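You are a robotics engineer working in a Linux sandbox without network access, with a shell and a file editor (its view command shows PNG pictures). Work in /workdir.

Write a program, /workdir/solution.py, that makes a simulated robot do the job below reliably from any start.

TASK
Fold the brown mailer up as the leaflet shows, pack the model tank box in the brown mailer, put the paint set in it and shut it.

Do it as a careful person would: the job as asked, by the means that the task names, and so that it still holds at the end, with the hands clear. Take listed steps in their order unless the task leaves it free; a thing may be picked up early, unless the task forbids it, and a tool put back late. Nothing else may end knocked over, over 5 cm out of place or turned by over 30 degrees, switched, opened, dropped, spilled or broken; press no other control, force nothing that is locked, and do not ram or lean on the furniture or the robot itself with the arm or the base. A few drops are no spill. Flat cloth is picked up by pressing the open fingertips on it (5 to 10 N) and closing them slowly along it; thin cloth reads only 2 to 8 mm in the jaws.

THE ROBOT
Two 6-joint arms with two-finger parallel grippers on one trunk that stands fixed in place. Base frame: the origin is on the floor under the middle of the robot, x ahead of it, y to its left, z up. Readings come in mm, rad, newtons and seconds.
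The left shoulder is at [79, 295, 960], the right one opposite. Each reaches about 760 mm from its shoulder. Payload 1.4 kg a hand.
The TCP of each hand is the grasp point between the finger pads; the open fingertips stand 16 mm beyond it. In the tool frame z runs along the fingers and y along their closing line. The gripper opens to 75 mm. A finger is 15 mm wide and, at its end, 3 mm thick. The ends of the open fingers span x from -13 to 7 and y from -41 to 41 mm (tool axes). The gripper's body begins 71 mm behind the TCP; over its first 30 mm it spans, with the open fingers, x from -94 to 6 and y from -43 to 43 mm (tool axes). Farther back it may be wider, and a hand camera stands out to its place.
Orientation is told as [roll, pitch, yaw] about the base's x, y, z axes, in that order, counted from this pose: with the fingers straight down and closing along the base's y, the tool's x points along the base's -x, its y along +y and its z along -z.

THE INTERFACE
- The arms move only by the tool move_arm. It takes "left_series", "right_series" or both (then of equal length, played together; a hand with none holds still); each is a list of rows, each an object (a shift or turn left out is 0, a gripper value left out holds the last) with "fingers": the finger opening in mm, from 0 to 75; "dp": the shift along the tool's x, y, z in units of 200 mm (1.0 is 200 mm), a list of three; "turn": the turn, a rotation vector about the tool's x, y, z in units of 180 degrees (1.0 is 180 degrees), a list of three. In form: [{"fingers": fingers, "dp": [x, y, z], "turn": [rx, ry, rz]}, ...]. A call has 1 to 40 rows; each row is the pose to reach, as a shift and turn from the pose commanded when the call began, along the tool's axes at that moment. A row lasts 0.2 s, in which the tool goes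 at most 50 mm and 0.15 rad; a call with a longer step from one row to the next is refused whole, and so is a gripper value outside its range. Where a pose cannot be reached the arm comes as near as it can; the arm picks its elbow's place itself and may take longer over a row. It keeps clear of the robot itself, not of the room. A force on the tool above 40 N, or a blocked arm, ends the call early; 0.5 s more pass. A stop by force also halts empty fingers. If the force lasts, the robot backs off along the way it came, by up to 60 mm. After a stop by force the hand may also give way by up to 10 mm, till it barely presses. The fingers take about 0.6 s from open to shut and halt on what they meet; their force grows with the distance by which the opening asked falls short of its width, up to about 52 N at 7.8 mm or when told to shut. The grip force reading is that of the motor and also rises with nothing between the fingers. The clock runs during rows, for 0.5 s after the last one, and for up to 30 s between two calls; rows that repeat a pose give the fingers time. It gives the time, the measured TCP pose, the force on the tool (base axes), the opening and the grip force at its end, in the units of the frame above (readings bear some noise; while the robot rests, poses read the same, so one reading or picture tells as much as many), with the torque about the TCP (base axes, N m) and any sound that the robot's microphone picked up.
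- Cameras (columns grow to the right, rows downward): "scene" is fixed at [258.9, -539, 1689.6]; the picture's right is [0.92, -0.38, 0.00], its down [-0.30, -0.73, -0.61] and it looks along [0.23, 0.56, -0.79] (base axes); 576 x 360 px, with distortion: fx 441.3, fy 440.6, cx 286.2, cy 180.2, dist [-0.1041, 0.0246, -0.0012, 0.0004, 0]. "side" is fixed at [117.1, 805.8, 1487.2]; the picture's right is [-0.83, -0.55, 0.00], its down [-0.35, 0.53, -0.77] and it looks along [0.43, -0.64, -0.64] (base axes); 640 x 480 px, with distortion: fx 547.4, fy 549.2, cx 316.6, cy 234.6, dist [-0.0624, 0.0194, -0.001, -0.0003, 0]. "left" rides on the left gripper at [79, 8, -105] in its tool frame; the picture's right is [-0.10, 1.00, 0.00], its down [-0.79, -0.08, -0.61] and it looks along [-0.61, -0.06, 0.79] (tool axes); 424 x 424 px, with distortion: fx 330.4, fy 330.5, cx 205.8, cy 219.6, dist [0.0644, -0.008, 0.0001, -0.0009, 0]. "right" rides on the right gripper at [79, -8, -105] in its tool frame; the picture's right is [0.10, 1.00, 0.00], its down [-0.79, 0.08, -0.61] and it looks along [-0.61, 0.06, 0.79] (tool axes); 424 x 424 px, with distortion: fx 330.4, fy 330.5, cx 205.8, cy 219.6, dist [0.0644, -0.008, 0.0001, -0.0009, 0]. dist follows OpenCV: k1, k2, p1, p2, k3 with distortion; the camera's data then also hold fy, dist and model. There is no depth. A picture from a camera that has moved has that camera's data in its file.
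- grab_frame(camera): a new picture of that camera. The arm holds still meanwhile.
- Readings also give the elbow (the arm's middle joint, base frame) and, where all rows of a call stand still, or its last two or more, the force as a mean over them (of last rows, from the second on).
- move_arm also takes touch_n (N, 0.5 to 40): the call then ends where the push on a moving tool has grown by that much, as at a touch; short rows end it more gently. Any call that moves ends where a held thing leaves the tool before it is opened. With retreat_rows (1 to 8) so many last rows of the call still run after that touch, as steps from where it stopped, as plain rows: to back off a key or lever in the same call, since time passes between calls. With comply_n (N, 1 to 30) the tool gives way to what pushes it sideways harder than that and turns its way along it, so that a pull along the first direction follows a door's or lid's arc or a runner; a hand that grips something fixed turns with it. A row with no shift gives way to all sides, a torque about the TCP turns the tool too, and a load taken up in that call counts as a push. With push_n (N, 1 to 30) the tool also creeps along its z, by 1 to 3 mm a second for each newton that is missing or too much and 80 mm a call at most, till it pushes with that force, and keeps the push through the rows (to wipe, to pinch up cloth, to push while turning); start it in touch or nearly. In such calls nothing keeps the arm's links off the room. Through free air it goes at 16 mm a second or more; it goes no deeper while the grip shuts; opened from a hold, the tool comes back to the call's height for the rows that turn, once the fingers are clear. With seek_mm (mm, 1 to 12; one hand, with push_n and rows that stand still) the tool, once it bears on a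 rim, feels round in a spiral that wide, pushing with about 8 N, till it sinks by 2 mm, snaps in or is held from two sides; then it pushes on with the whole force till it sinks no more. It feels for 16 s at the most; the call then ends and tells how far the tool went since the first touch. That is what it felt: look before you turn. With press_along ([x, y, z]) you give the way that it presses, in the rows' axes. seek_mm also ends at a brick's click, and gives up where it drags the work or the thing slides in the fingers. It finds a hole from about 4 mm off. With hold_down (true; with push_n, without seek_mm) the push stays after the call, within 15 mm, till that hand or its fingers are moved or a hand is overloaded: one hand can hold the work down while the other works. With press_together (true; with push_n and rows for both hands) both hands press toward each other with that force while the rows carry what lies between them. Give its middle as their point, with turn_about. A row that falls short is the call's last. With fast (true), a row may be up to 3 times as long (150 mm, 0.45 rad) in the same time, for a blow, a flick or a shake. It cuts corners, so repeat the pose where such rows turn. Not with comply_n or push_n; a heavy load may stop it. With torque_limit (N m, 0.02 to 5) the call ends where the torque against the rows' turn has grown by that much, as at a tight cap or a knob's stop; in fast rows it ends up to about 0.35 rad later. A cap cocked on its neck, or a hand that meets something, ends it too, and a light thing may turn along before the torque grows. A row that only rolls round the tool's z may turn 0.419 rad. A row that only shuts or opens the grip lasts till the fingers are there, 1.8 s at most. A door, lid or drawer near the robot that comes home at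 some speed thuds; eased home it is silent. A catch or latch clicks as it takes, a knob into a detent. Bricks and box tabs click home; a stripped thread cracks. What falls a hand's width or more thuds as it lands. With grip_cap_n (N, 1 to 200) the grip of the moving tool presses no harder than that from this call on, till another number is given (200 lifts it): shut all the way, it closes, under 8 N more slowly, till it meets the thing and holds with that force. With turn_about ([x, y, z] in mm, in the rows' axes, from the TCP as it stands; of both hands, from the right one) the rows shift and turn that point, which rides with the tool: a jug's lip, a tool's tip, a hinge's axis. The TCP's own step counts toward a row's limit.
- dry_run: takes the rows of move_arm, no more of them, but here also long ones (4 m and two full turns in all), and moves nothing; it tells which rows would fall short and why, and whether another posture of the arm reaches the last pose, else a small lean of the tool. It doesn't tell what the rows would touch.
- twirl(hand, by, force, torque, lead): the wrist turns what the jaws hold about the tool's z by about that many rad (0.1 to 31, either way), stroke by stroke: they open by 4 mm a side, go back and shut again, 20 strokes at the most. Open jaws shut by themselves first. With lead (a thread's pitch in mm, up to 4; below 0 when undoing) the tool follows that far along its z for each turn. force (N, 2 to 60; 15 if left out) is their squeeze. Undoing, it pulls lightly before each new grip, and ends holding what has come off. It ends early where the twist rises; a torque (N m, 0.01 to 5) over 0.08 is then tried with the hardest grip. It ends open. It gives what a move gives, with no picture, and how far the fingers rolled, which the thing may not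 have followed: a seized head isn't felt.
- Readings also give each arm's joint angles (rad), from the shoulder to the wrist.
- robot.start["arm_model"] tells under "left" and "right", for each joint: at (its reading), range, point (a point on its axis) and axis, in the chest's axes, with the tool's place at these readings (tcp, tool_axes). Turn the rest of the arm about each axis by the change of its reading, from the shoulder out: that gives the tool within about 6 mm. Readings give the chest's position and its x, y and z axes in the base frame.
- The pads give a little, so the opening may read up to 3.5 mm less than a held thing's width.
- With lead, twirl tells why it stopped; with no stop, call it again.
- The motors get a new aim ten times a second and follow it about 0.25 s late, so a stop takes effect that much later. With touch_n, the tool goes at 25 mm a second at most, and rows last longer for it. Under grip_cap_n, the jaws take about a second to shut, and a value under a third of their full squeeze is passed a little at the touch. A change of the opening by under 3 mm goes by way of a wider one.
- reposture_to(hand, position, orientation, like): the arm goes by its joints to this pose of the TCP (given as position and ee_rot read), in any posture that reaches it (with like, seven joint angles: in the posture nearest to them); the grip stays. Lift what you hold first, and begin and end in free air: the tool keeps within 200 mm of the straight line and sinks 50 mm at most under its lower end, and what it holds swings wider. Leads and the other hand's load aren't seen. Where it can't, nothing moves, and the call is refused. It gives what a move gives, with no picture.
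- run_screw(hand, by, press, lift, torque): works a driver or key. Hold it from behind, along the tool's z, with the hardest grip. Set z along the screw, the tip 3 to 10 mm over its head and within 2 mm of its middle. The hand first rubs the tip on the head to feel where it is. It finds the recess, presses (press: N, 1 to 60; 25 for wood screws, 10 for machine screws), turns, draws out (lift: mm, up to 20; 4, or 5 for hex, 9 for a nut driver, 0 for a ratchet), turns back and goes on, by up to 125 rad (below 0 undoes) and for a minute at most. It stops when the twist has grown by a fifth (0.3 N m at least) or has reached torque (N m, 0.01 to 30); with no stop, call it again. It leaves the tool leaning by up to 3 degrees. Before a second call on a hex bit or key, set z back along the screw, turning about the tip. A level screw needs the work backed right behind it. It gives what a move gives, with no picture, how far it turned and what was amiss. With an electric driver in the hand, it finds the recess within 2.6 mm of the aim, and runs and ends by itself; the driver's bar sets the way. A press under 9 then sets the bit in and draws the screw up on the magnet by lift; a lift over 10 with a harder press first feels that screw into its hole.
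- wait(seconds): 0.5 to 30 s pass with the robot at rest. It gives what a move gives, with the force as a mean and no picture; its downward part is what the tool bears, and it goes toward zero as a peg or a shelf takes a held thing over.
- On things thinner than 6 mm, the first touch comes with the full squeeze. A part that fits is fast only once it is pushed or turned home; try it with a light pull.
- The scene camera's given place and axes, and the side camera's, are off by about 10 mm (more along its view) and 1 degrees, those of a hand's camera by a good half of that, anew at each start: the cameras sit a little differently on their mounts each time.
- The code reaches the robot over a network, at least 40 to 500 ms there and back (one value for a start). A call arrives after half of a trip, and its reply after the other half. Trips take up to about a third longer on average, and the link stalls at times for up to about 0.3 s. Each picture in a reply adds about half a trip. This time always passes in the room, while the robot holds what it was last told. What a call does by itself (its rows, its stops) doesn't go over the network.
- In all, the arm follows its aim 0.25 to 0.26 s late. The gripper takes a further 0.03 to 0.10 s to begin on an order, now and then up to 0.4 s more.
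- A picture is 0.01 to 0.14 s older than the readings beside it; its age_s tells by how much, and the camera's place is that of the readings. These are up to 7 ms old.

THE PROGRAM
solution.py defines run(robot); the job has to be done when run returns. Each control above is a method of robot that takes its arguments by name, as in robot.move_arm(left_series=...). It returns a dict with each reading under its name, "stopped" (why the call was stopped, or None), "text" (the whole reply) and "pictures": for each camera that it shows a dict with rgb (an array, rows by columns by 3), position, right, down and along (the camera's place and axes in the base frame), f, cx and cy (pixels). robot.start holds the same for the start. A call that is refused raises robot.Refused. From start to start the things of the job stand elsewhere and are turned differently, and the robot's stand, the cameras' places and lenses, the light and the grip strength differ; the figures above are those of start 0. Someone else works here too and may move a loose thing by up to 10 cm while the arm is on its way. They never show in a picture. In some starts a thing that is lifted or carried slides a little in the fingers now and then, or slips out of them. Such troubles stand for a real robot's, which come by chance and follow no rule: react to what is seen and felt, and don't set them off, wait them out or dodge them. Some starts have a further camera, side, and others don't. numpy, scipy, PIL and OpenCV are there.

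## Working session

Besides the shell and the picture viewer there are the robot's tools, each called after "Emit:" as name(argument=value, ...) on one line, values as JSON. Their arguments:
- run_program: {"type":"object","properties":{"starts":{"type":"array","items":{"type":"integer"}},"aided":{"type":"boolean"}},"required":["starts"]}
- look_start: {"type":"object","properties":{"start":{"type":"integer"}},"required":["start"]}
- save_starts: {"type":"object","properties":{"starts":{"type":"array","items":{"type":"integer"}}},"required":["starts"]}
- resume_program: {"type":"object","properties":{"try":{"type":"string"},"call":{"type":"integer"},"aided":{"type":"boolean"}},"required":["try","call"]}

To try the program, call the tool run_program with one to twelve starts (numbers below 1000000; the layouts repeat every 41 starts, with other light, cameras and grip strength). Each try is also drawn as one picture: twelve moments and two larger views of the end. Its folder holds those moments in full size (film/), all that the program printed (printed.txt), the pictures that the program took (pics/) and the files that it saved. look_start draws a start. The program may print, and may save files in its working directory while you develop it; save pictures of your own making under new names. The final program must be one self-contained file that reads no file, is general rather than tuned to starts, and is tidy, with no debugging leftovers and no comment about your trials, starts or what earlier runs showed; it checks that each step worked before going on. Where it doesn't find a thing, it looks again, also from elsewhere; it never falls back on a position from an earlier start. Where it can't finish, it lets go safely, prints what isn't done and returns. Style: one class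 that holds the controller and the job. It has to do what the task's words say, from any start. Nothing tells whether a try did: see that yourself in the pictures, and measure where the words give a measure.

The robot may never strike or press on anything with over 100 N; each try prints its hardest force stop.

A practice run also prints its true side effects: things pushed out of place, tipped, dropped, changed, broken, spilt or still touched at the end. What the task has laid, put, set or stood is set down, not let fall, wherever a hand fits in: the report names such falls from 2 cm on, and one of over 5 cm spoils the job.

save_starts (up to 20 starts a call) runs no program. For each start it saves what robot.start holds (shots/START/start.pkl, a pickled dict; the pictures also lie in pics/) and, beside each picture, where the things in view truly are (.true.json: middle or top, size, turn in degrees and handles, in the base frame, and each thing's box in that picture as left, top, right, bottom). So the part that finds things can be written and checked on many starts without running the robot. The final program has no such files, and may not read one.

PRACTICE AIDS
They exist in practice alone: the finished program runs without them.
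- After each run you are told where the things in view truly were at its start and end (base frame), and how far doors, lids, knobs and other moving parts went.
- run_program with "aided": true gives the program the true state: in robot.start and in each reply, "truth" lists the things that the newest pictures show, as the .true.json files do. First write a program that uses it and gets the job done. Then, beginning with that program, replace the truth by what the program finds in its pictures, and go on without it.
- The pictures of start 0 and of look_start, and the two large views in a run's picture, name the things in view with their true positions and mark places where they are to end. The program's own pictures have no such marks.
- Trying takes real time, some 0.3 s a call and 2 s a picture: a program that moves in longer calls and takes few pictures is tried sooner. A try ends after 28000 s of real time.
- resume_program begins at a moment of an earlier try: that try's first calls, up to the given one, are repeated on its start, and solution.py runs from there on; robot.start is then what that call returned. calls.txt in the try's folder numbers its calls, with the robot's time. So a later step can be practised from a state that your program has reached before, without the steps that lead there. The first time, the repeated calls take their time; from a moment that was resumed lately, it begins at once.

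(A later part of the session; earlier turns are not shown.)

```bash
cd /workdir; cat src/e_job.py src/e_look.py
```

```text
    # ------------------------------------------------------------------ small moves

    @staticmethod
    def tilted(yaw, pitch, roll=0, swing=0):
        """Tool axes: fingers down and the camera `yaw` degrees from +u; the wrist then leant to +u, to -v, swung about z."""
        return turn(Z, swing) @ turn(U, roll) @ turn(V, pitch) @ turn(Z, yaw) @ np.diag([1.0, -1.0, -1.0])

    @staticmethod
    def flap(along, radius, degrees, outside=0.0):
        """A point of a panel folded that far, in its crease's frame, and the way that folds it further."""
        c, s = polar(degrees)
        return np.array([along, radius * c + outside * s, CARD / 2 + radius * s - outside * c]), np.array([0, -s, c])

    def supposing(self, **folds):
        """The panels' poses if these creases stood at these angles."""
        kept = self.state.copy()
        for name, degrees in folds.items():
            self.state[FOLDS.start + self.index[name.replace("_", " ")] - 1] = np.radians(degrees)
        poses, self.state = self.panel_poses(), kept
        return poses

    def outside(self, hand, name, u, v, depth, folds, base=None):
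        """A point off the panel's outer face (u, v as on the blank, u towards the hand) and its inward normal."""
        pose = inverse(self.side(hand) if base is None else base) @ self.supposing(**folds)[self.index[name]]
        return carry(pose, (SIDE[hand] * u, v, -depth)), pose[:3, 2]

    def mark_room(self, edge):
        """Notes the table's front edge, and keeps the arms off the leaflet, which leans at the back beside the blank."""
        beside = self.box()[1, 3]
        self.edge, self.lane = edge, np.clip(beside, -105, 90)
        foot = frame(turn(V, 36), (edge + 305, beside + 400, TABLE))
        self.obstacles = [(foot @ frame(position=(50, 0, 165)), (50, 290, 165))]

    def site(self, yaw, nearest, margin, rightward=0):
        """A place for the mailer, no nearer to the robot than `nearest` and `margin` behind the table's edge."""
        lane = self.lane - rightward
        return frame(turn(Z, yaw + 0.04 * lane), (max(nearest, self.edge + margin), lane, TABLE))

    def park(self, *hands):
        self.travel(**{hand: Spot(frame(turn(Z, SIDE[hand] * 60) @ DOWN, (300, -SIDE[hand] * 300, 940)), 75, np.zeros(6))
                       for hand in hands})

    def hold_down(self, hand, u, v, pitch, opening, swing=0):
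        """Pins the card to the table with both open fingertips."""
        base, rotation = self.side(hand), self.tilted(0, pitch, 0, swing)
        self.travel(**{hand: self.spot(base, (u, v, 25), rotation, opening, POINT)})
        self.land(hand, self.spot(base, (u, v, CARD), rotation, opening, POINT, -11 * Z))

    def ease(self, hand, spots, clear_of=slice(2, 3)):
        """Above zero if the hand reaches all these spots and keeps clear there (of the room, or of what else gaps tells)."""
        found = [self.solve(hand, spot.pose) for spot in spots]
        clear = min(self.gaps(hand, joints, spots[0].opening)[clear_of].min() for joints, _ in found)
        return min(min(margin for _, margin in found) - 0.15, (clear - 8) / 80, 0.2)

    def check_grip(self, hand, what, cap=200):
        """Gives the fingers time to shut on a single layer of card, and shuts them anew if they hold it too weakly."""
        for _ in range(3):
            if self.reading[hand + "_opening"] < 6:
                if self.reading[hand + "_grip_force"] > min(cap, 40) * 0.6:
                    break
                self.grip(hand, 8, cap)
            self.grip(hand, 0, cap, rest=3)
        if not 0.8 < self.reading[hand + "_opening"] < 6:
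            raise Trouble(f"the {hand} hand missed {what}")

    def lift_off(self, hand, rise=30):
        self.leave(hand, self.here(hand, rise * Z))

    def drag(self, target):
        """Slides and turns the blank to the target under the fingertips of both hands, set far apart."""
        now = self.box()
        spin = np.degrees(rotvec(target[:3, :3] @ now[:3, :3].T))[2]
        poses = [frame(turn(Z, part * spin) @ now[:3, :3], now[:3, 3] + part * (target - now)[:3, 3]) for part in np.linspace(0, 1, 5)]
        spans = [way * np.array(span) for span in ((119, 0, 0), (109, 80, 0), (0, 90, 0), (-109, 80, 0)) for way in (1, -1)]
        span = min(spans, key=lambda span: (poses[2][:3, :3] @ unit(span))[1])
        places = {hand: np.array([carry(pose, SIDE[hand] * span + CARD * Z) for pose in poses]) for hand in HANDS}
        pulls = {hand: 3.8 * np.gradient(places[hand], axis=0) for hand in HANDS}
        pulls = {hand: pull / np.maximum(np.linalg.norm(pull, axis=1, keepdims=True) / 3.8, 2) for hand, pull in pulls.items()}

        def spot(hand, k, swing, rise=0, push=(0, 0, 0)):
            base = self.side(hand, frame(turn(Z, SIDE[hand] * -swing - 90), places[hand][k]))
            return self.spot(base, rise * Z, self.tilted(0, 28), 30, POINT, base[:3, :3].T @ push)

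        swings = {hand: max((0, 20, 40, 60), key=lambda swing: self.ease(hand, [spot(hand, k, swing) for k in (0, 4)]))
                  for hand in HANDS}
        self.travel(**{hand: spot(hand, 0, swings[hand], 22) for hand in HANDS})
        for hand in HANDS:
            places[hand] += Z * self.land(hand, spot(hand, 0, swings[hand], push=-8 * Z))
        stages = range(5)
        for _ in range(2):
            self.move(pace=12, rest=1, **{hand: [spot(hand, k, swings[hand], 0, pulls[hand][k] - 8 * Z) for k in stages] for hand in HANDS})
            misses = {hand: (carry(self.tool(hand), POINT) - places[hand][4]) * (1, 1, 0) for hand in HANDS}
            if max(map(np.linalg.norm, misses.values())) < 5:
                break
            stages, pulls = [4], {hand: pulls[hand] - 0.12 * misses[hand] for hand in HANDS}
        self.move(pace=15, **{hand: [self.here(hand)] * 2 + [self.here(hand, 30 * Z)] for hand in HANDS})
        self.place(target, 10)

    # ------------------------------------------------------------------ the long walls

    def pry_front(self, hand):
        """One fingertip pins the base behind the crease, the other presses on the front wall's edge and rolls it up."""
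        crease, point, span = self.crease("front", SIDE[hand] * -V), np.array([35, -8, CARD]), WALL + 8
        pitch = 10 if self.fold("front") < 8 else 35

        def spot(roll, opening, gap, press=12, rise=0):
            return self.spot(crease, point + rise * Z, self.tilted(0, pitch, roll), opening, near_pad(gap), -press * Z)

        self.travel(**{hand: spot(-3, 75, 75, 0, 20 + self.fold("front") / 2)})
        self.settle(hand)
        point[2] += self.land(hand, spot(-3, 75, 75))
        self.move(cap=13, rest=3, **{hand: spot(-3, span - 22, span - 2)})
        gap = self.reading[hand + "_opening"]
        roll = max([26] + [roll for roll in range(28, 42, 2) if self.solve(hand, spot(roll, 75, gap).pose)[1] > 0.24])
        self.move(**{hand: spot(roll, span - 22, gap)})
        self.move(rest=2, cap=200, **{hand: spot(roll - 6, 75, gap, 0)})
        self.move(pace=15, **{hand: spot(10, 75, span, 0, 35)})
        self.expect("front", self.fold("front") + 6, 5)

    def swing_front(self, hand, target):
        """The far pad swings the front wall up by its edge; the hand grips it, slides the blank home and bends it far in."""
        crease, start = self.crease("front", SIDE[hand] * -V), self.fold("front")
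        shallow = min(14, self.flap(0, WALL, start, 1.5)[0][2] - 7)

        def at_edge(degrees, force=0, squeeze=0, shift=(0, 0, 0)):
            point, onward = self.flap(38, WALL, degrees, 1.5)
            depth = np.interp(degrees, (40, 70), (shallow, 30)) * np.r_[0, polar(78)]
            return self.spot(crease, point - depth + shift, self.tilted(0, 35, -12), 45, far_pad(45),
                             force * onward + squeeze * np.cross(U, onward))

        def gripping(degrees, gap=3, opening=0, push=(0, 0, 0), radius=30):
            point = self.flap(38, radius, degrees, 1.5)[0]
            return self.spot(crease, point, self.tilted(0, 35, degrees - 90), opening, far_pad(gap), push)

        self.hold_down(OTHER[hand], 45, 4, 38, 62)
        self.travel(**{hand: at_edge(start, shift=(0, 10, 22))})
        self.move(pace=10, **{hand: at_edge(start, shift=(0, 7, 0))})
        self.settle(hand)
        self.move(rest=2, **{hand: at_edge(start, squeeze=3)})
        self.move(pace=8, **{hand: [at_edge(a, 3.5 * min(1, (a - start) / 25), np.interp(a, (35, 60), (3, 0)))
                                    for a in np.linspace(start, 70, 7)]})
        self.move(pace=8, rest=3, **{hand: [gripping(78, 25, 25, -3 * V), gripping(78, 10, 10, -2 * V), gripping(78)]})
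        self.check_grip(hand, "the front wall")
        self.lift_off(OTHER[hand])
        self.park(OTHER[hand])
        self.move(pace=10, **{hand: gripping(96)})
        self.place(target, 8)
        crease = self.crease("front", SIDE[hand] * -V)
        self.move(pace=15, **{hand: gripping(96)})
        bends = [gripping(degrees, push=-5 * Z) for degrees in (105, 115, 121, 127, 133)]
        self.move(pace=10, rest=1, **{hand: [spot for spot in bends if self.solve(hand, spot.pose)[1] > 0.14]})
        self.move(pace=10, **{hand: [gripping(degrees, push=-2 * Z) for degrees in (110, 92)]})
        self.grip(hand, 36, rest=2)
        self.move(**{hand: gripping(92, 3, 36, radius=85)})
        self.expect("front", 66, 8)

    def take_wing(self):
        """The left hand tips the blank up by its front wall, and the right one takes the lid's wing between its fingers."""
        crease = self.crease("right wing", -U)

        def under(v, z, gap=45, opening=45):
            return self.spot(crease, (-12, v, z), self.tilted(0, 20, WING - 90), opening, far_pad(gap))

        self.travel(right=under(72, 28))
        self.move(pace=10, right=under(66, 5), left=self.on_front("left", rise=1, roll=6))
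        self.settle("right")
        self.move(pace=6, right=[under(46, 5), under(38, 7), under(29, 11)])
        self.move(pace=6, left=self.on_front("left", press=7))
        self.move(pace=8, cap=14, rest=5, right=[under(28, 14, 20, 20), under(29, 15, 3, 0)])
        self.check_grip("right", "the lid's wing", 14)
        self.expect("right wing", WING, 8)

    def lift_back(self):
        """The right hand lifts the lid by its wing until the back wall's crease has given."""
        def holding(back, lid, force, wing=WING):
            poses = self.supposing(back=back, lid=lid)
            spot = self.spot(self.crease("right wing", -U - Z, poses), self.flap(-12, 33, wing, 1.5)[0],
                             self.tilted(0, 20 - 0.66 * back, wing - 90), 0, far_pad(3))
            return spot._replace(wrench=np.r_[force * poses[self.index["back"]][:3, 2], 0, 0, 0])

        self.hold_down("left", 68, -8, 39, 52, -12)
        self.move(pace=15, right=[holding(back, min(back / 3, 8), min(1.6, back / 20)) for back in np.linspace(8, 84, 9)])
        self.move(pace=15, right=[holding(82, 8, 1.4, 5), holding(80, 8, 1.2, -18), holding(70, 5, 1, 3), holding(46, 0, 0, 16)])
        self.grip("right", 30, cap=200, rest=2)
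        self.move(right=Spot(self.here("right").pose @ frame(position=-45 * Z), 30, np.zeros(6)))
        self.lift_off("left")
        self.expect("back", 42, 10)
        self.expect("right wing", 0, 6)

    def behind_lid(self, degrees, radius=111, pitch=62, force=0, inward=0, along=62, gap=0):
        """The right hand's shut fingers at the outer face of the back wall or the lid, pushing it on and towards its crease."""
        point, onward = self.flap(along, radius, degrees, 2 + gap + 12 * max(0, polar(degrees)[0]))
        return self.spot(self.crease("back", -V), point, self.tilted(-90, pitch), 0, (7, 0, 15),
                         force * onward + inward * np.cross(U, onward))

    def press_back(self, force):
        """Pushes the back wall over and presses it far down, so that it springs back to nearly upright."""
        start = self.fold("back")
        self.hold_down("left", 165, 0, 41, 75)
        beside = self.behind_lid(start, 128, 72, along=155, gap=14)
        self.travel(right=beside._replace(pose=frame(position=30 * Z) @ beside.pose))
        self.move(pace=15, right=[beside, self.behind_lid(start, 128, 72, along=70, gap=14)])
        self.move(pace=12, right=[self.behind_lid(*row) for row in np.linspace((start, 128, 72, 0, 0, 70), (100, 114, 64, 2.3, 1.5, 64), 6)])
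        down = [(116, 110, 58, 2.6, 1.5), (130, 100, 50, 3, 1.5), (138, 80, 42, 3.8, 2.5), (144, 60, 35, 7, 3.5), (150, 52, 35, 13, 4.5)]
        self.move(pace=10, right=[self.behind_lid(*row) for row in down])
        for extra in (-6, -3, 0):
            self.move(pace=10, rest=1, right=self.behind_lid(154, 51, 35, force + extra, 0.34 * (force + extra)))
        up = [(146, 52, 35, 6, 2), (138, 55, 38, 2.5, 1), (125, 58, 45, 1.5), (110, 66, 54, 0.8), (95, 72, 62), (80, 75, 62),
              (80, 85, 62, 0, 0, 150, 10)]
        self.move(pace=12, right=[self.behind_lid(*row) for row in up])
        self.lift_off("left")
        self.expect("back", 86, 6)
        for hand in HANDS:
            self.expect(f"{hand} back ear", -20, 10)

    def nudge_back(self):
        """Brings the back wall as far forward as its crease will keep it."""
        start = self.fold("back")
        self.travel(right=self.behind_lid(start, along=150, gap=16))
        self.move(pace=15, right=[self.behind_lid(start, gap=16)] + [self.behind_lid(b, force=0.5) for b in (85, 101)]
                  + [self.behind_lid(84, gap=10), self.behind_lid(84, along=150, gap=12)])
        self.expect("back", 86, 3)

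    def on_front(self, hand, gap=3, opening=0, press=0, rise=0, roll=0):
        """The hand astride the front wall; with a roll, the mailer is tipped up about that hand's side."""
        base = self.side(hand) @ frame(position=88 * U) @ frame(turn(V, roll), (0, 0, rise)) @ frame(position=-88 * U)
        point = (38, -49.5 + min(4, gap - 3), CARD if self.fold(hand + " outer") < 45 else 26)
        return self.spot(base, point, self.tilted(0, 38), opening, far_pad(gap), -press * Z)

    def hold_front(self, hand):
        """Stands the front wall upright between the fingers, which from then on hold the whole mailer."""
        self.travel(**{hand: self.on_front(hand, 52, 52, rise=75)})
        self.move(pace=15, **{hand: self.on_front(hand, 52, 52, rise=15)})
        self.settle(hand)
        press = 6 if self.fold(hand + " outer") < 45 else 0
        self.move(pace=8, rest=1, **{hand: self.on_front(hand, 52, 52, rise=-press / 2)})
        self.move(pace=4, cap=200, rest=3, **{hand: [self.on_front(hand, gap, gap, press) for gap in (52, 40, 30, 20, 12)]
                                              + [self.on_front(hand, press=press)]})
        self.check_grip(hand, "the front wall")
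        self.expect("front", 90, 2)

    def carry_to(self, hand, target):
        """The hand that holds the front wall slides the mailer to the target."""
        self.move(**{hand: self.on_front(hand, rise=3)})
        self.place(target, 5)
        self.move(pace=15, **{hand: self.on_front(hand, rise=3)})
        self.settle(hand)
        self.set_down(hand)

    def set_down(self, hand):
        """The hand that holds the front wall presses the mailer on the table."""
        self.move(pace=8, rest=1, **{hand: self.on_front(hand, rise=-4)})
        self.move(rest=1, **{hand: self.on_front(hand, press=6)})

    def drop_front(self, hand):
        self.leave(hand)
        self.grip(hand, 24, rest=2)
        self.lift_off(hand, 80)
        self.expect("front", 87 if self.fold("right outer") > 78 else 66, 4)

    # ------------------------------------------------------------------ the sides

    def stroke_ear(self, hand, wall, tilt, end):
        """The shut fingers stroke the ear round, low down, and go back the way they came."""
        base, name = self.side(hand), f"{hand} {wall} ear"
        start, rest = self.fold(name), 0.53 * end

        def spot(degrees, force=0, gap=0, shift=(0, 0, 0)):
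            point, onward = self.outside(hand, name, np.interp(degrees, (20, 60), (126, 124)), 65 if wall == "back" else -65,
                                         gap + 2 + 3 * abs(polar(degrees)[1]), {name: degrees})
            return self.spot(base, np.r_[point[:2], 16.5] + shift, self.tilted(*tilt), 0, (3, 0, 15), force * onward * (1, 1, 0))

        self.travel(**{hand: spot(start, gap=14, shift=(30, 0, 20))})
        self.move(pace=12, **{hand: spot(start, gap=14)})
        self.settle(hand)
        self.move(pace=10, rest=1, **{hand: [spot(degrees, np.interp(degrees - start, (0, 20, 190), (0, 1, 1.8)))
                                             for degrees in np.linspace(start, end, int((end - start) / 18) + 2)]})
        back = [spot(degrees, force) for degrees, force in np.linspace((end - 15, 0.8), (rest - 12, 0), 4)]
        self.move(pace=12, **{hand: back + [spot(rest - 20, 0, 5, (25, 0, 20))]})
        self.expect(name, rest, 10)

    def roll_side(self, hand):
        """Sweeps the side flap up and over the ears, then pinches it and draws it down until its tab clicks."""
        crease, holder = self.crease(hand + " outer", -U), OTHER[hand]
        held = inverse(self.tool(holder)) @ self.box()

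        def spot(point, axis=90, gap=0, opening=None, push=(0, 0, 0)):
            return self.spot(crease, point, self.tilted(0, 25, axis - 90), gap if opening is None else opening,
                             (2, gap / 2 + 2, 15.3), push)

        def flap(outer, top, inner, radius):
            folds = {hand + " outer": outer, hand + " top": top, hand + " inner": inner}
            return self.outside(hand, hand + " inner", 156 + radius, -10, 0, folds, crease)

        def curled(outer, gap=0, shift=(0, 0, 0)):
            point, onward = self.flap(10, 46, outer, 1.5 + gap)
            return self.spot(crease, point + shift, self.tilted(0, 25, -33), 70, (2, -35, 15.3), (gap == 0) * 1.5 * onward)

        start = self.fold(hand + " outer")
        if start > 30:
            self.travel(**{hand: curled(start, 10, (0, 25, 38))})
            self.move(pace=12, **{hand: [curled(start, 10)] + [curled(outer) for outer in np.linspace(start, 89, 4)]})
        else:
            self.travel(**{hand: spot((10, 142, 30), 40)})
            self.move(pace=10, **{hand: spot((10, 140, 10.5), 40), holder: self.on_front(holder, rise=2, roll=6.5)})
            self.settle(hand)
            self.move(pace=8, **{hand: spot((10, 116, 10.5), 40)})
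            self.set_down(holder)
            self.place(self.tool(holder) @ held, 3)
            crease, sweep = self.crease(hand + " outer", -U), []
            for folds in ((15, 6, 6), (40, 10, 10), (65, 14, 14), (86, 20, 20), (88, 40, 38), (88, 55, 45)):
                point, onward = flap(*folds, 42)
                if sum(folds) < 53:
                    point = flap(*folds, 60)[0] - 20 * np.r_[0, polar(53)]
                sweep.append(spot(point, np.clip(sum(folds) - 30, 40, 90), 70 * (sum(folds) > 160), push=0.7 * onward))
            self.move(pace=15, **{hand: sweep})
        down = [flap(90, 90, inner, radius)[0] for inner, radius in ((30, 45), (45, 48), (57, 52), (65, 55))]
        self.move(pace=10, rest=1, **{hand: [spot(point, gap=min(70, 1 - point[1])) for point in down]})
        self.move(pace=4, rest=5, cap=200, **{hand: [spot((10, -22, 10), gap=23), spot((10, -10, 12), gap=9, opening=0)]})
        for squeeze, height, forces in ((8, 6, (4, 8, 11)), (12, 4, (15, 19))):
            if hand not in self.clicked:
                self.grip(hand, 0, cap=squeeze, rest=2)
                self.move(pace=3, rest=2, **{hand: [spot((10, -10, height), gap=9, opening=0, push=-force * Z) for force in forces]})
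        self.leave(hand)
        self.grip(hand, 28, cap=200, rest=2)
        self.lift_off(hand, 85)
        for name, degrees in (("outer", 90), ("top", 80), ("inner", 98), ("front ear", 90), ("back ear", 90)):
            self.expect(f"{hand} {name}", degrees, 5)

    def seat_side(self, hand, pitch):
        """Presses the rolled side's top strip level, with the fingers' flat ends if the hand has room to stand upright."""
        base, rotation, at = self.side(hand), self.tilted(0, pitch, 14 * (pitch < 10)), (6 * (pitch > 10), 0, 15.3)
        self.travel(**{hand: self.spot(base, (84, -8, 82), rotation, 0, at)})
        self.settle(hand)
        self.land(hand, self.spot(base, (84, -8, 64), rotation, 0, at, -14 * Z))
        self.lift_off(hand)

    # ------------------------------------------------------------------ looking

    def within_reach(self, hand, spot):
        """The spot, drawn towards the middle of the hand's range until the arm is at ease there."""
        way = np.array([350, -SIDE[hand] * 170, max(880, spot.pose[2, 3])]) - spot.pose[:3, 3]
        for part in np.linspace(0, 1, 9):
            nearer = spot._replace(pose=frame(position=part * way) @ spot.pose)
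            joints, margin = self.solve(hand, nearer.pose)
            if margin > 0.15 and self.gaps(hand, joints, spot.opening)[1:3].min() > 30:
                break
        return nearer

    def fit_or_keep(self, shot, *how, **more):
        """Fits the model to the picture, but leaves it as it was unless the picture bears the result out."""
        kept = self.state.copy(), self.spread.copy()
        if self.fit(shot, *how, **more) > 0.38:
            return True
        self.state, self.spread = kept
        return False

    def check(self, shot, *folds):
        """Measures the mailer anew; the named folds may have gone anywhere, the others may have crept from their known angles."""
        self.place(self.box(), 8)
        for panel, degrees in zip(self.panels[1:], self.known):
            fast = panel.name.split()[0] in self.latched and not panel.name.endswith("wing")
            self.expect(panel.name, degrees, 1 if fast or abs(degrees) < 5 else 4)
        courses = [COURSES[name] for name in folds]
        if not (self.fit_or_keep(shot, (30, 18, 10, 6), courses)
                or self.fit_or_keep(shot, (18, 10, 6), courses, self.search([shot], 70))):
            return False
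        for course in courses:
            self.known[[self.index[name] - 1 for name in course]] = [self.fold(name) for name in course]
        return True

    def look(self, hand, *folds, high=False):
        """Measures the mailer from the hand's side; if it is not there, searches the table and looks again."""
        shots = []
        for lofty in (high, True, high):
            if shots:
                self.place(self.search(shots + [self.snap(camera) for camera in self.cameras]), 20)
            point, tilt = ((165, -40, 225), (0, 33, 10)) if lofty else ((120, -20, 110), (0, 10, 10))
            off = (np.degrees(self.state[POSE][2]) + 270) % 360 - 180
            base = self.side(hand, frame(turn(Z, np.clip(off, -40, 40) * (abs(off) < 50) - 90), self.box()[:3, 3]))
            self.travel(**{hand: self.within_reach(hand, self.spot(base, point, self.tilted(*tilt), 75))})
            shots.append(self.snap(hand))
            if self.check(shots[-1], *folds):
                return shots[-1]
        raise Trouble("the mailer is not to be seen")

    def calibrate(self):
        """Each hand looks at the flat blank from several postures, which gives its joint zeros and its camera's mount."""
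        base = frame(turn(Z, -90), np.clip(self.box()[:3, 3], (340, -60, TABLE), (440, 80, TABLE)))
        views = [((110, 0, 120), 0, 10, 15), ((95, -10, 90), -80, 15, 15), ((110, 20, 80), 0, 35, -25),
                 ((110, 0, 90), -45, 5, 35), ((100, 30, 110), 30, 30, 25)]
        shots = []
        for n, (point, *angles) in enumerate(views):
            self.travel(**{hand: self.within_reach(hand, self.spot(self.side(hand, base), point, self.tilted(*angles), 75))
                           for hand in HANDS})
            for hand in HANDS:
                shot = self.snap(hand)
                self.learn_fingertips(shot)
                if (n > 1 and self.fit_or_keep(shot, (20, 12, 6))
                        or self.fit_or_keep(shot, (25, 15, 8, 5), start=self.search([shot], 100 if n == 0 else 45))):
                    shots.append(shot)
        if min(sum(shot["camera"] == hand for shot in shots) for hand in HANDS) < 4:
            raise Trouble("the hands' cameras do not agree on the blank")
        return shots

    def view(self, hand, point):
        base = self.facing(hand, point)
        spots = [self.spot(base, (75 + 4 * (pitch - 12), 0, 115), self.tilted(0, pitch), 75) for pitch in (12, 20, 4, 28, -4, 36, -12)]
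        self.travel(**{hand: self.within_reach(hand, max(spots, key=lambda spot: min(0.05, self.ease(hand, [spot]))))})
        return self.snap(hand)

    def likely_places(self, name):
        """Where to look for the thing: where it was last seen, where the fixed cameras see it, and all over the table."""
        if name in self.things:
            yield self.things[name][:3, 3]
        for camera in self.cameras:
            pose = self.see_thing(self.snap(camera), name)[0]
            if pose is not None:
                yield pose[:3, 3]
        for ahead, aside in ((150, 280), (380, 200), (150, 60), (400, 0)):
            yield np.array([self.edge + ahead, self.lane - SIDE[PACKER[name]] * aside, TABLE])

    def find_thing(self, name):
        """Measures the thing on the table from close by."""
        for place in self.likely_places(name):
            for _ in range(2):
                pose, misfit = self.see_thing(self.view(PACKER[name], place), name)
                if pose is None:
                    break
                self.things[name] = pose
                if misfit < 1.6 and np.linalg.norm(pose[:3, 3] - place) < 60:
                    return
                place = pose[:3, 3]
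        raise Trouble(f"the {name} is not to be seen")
```

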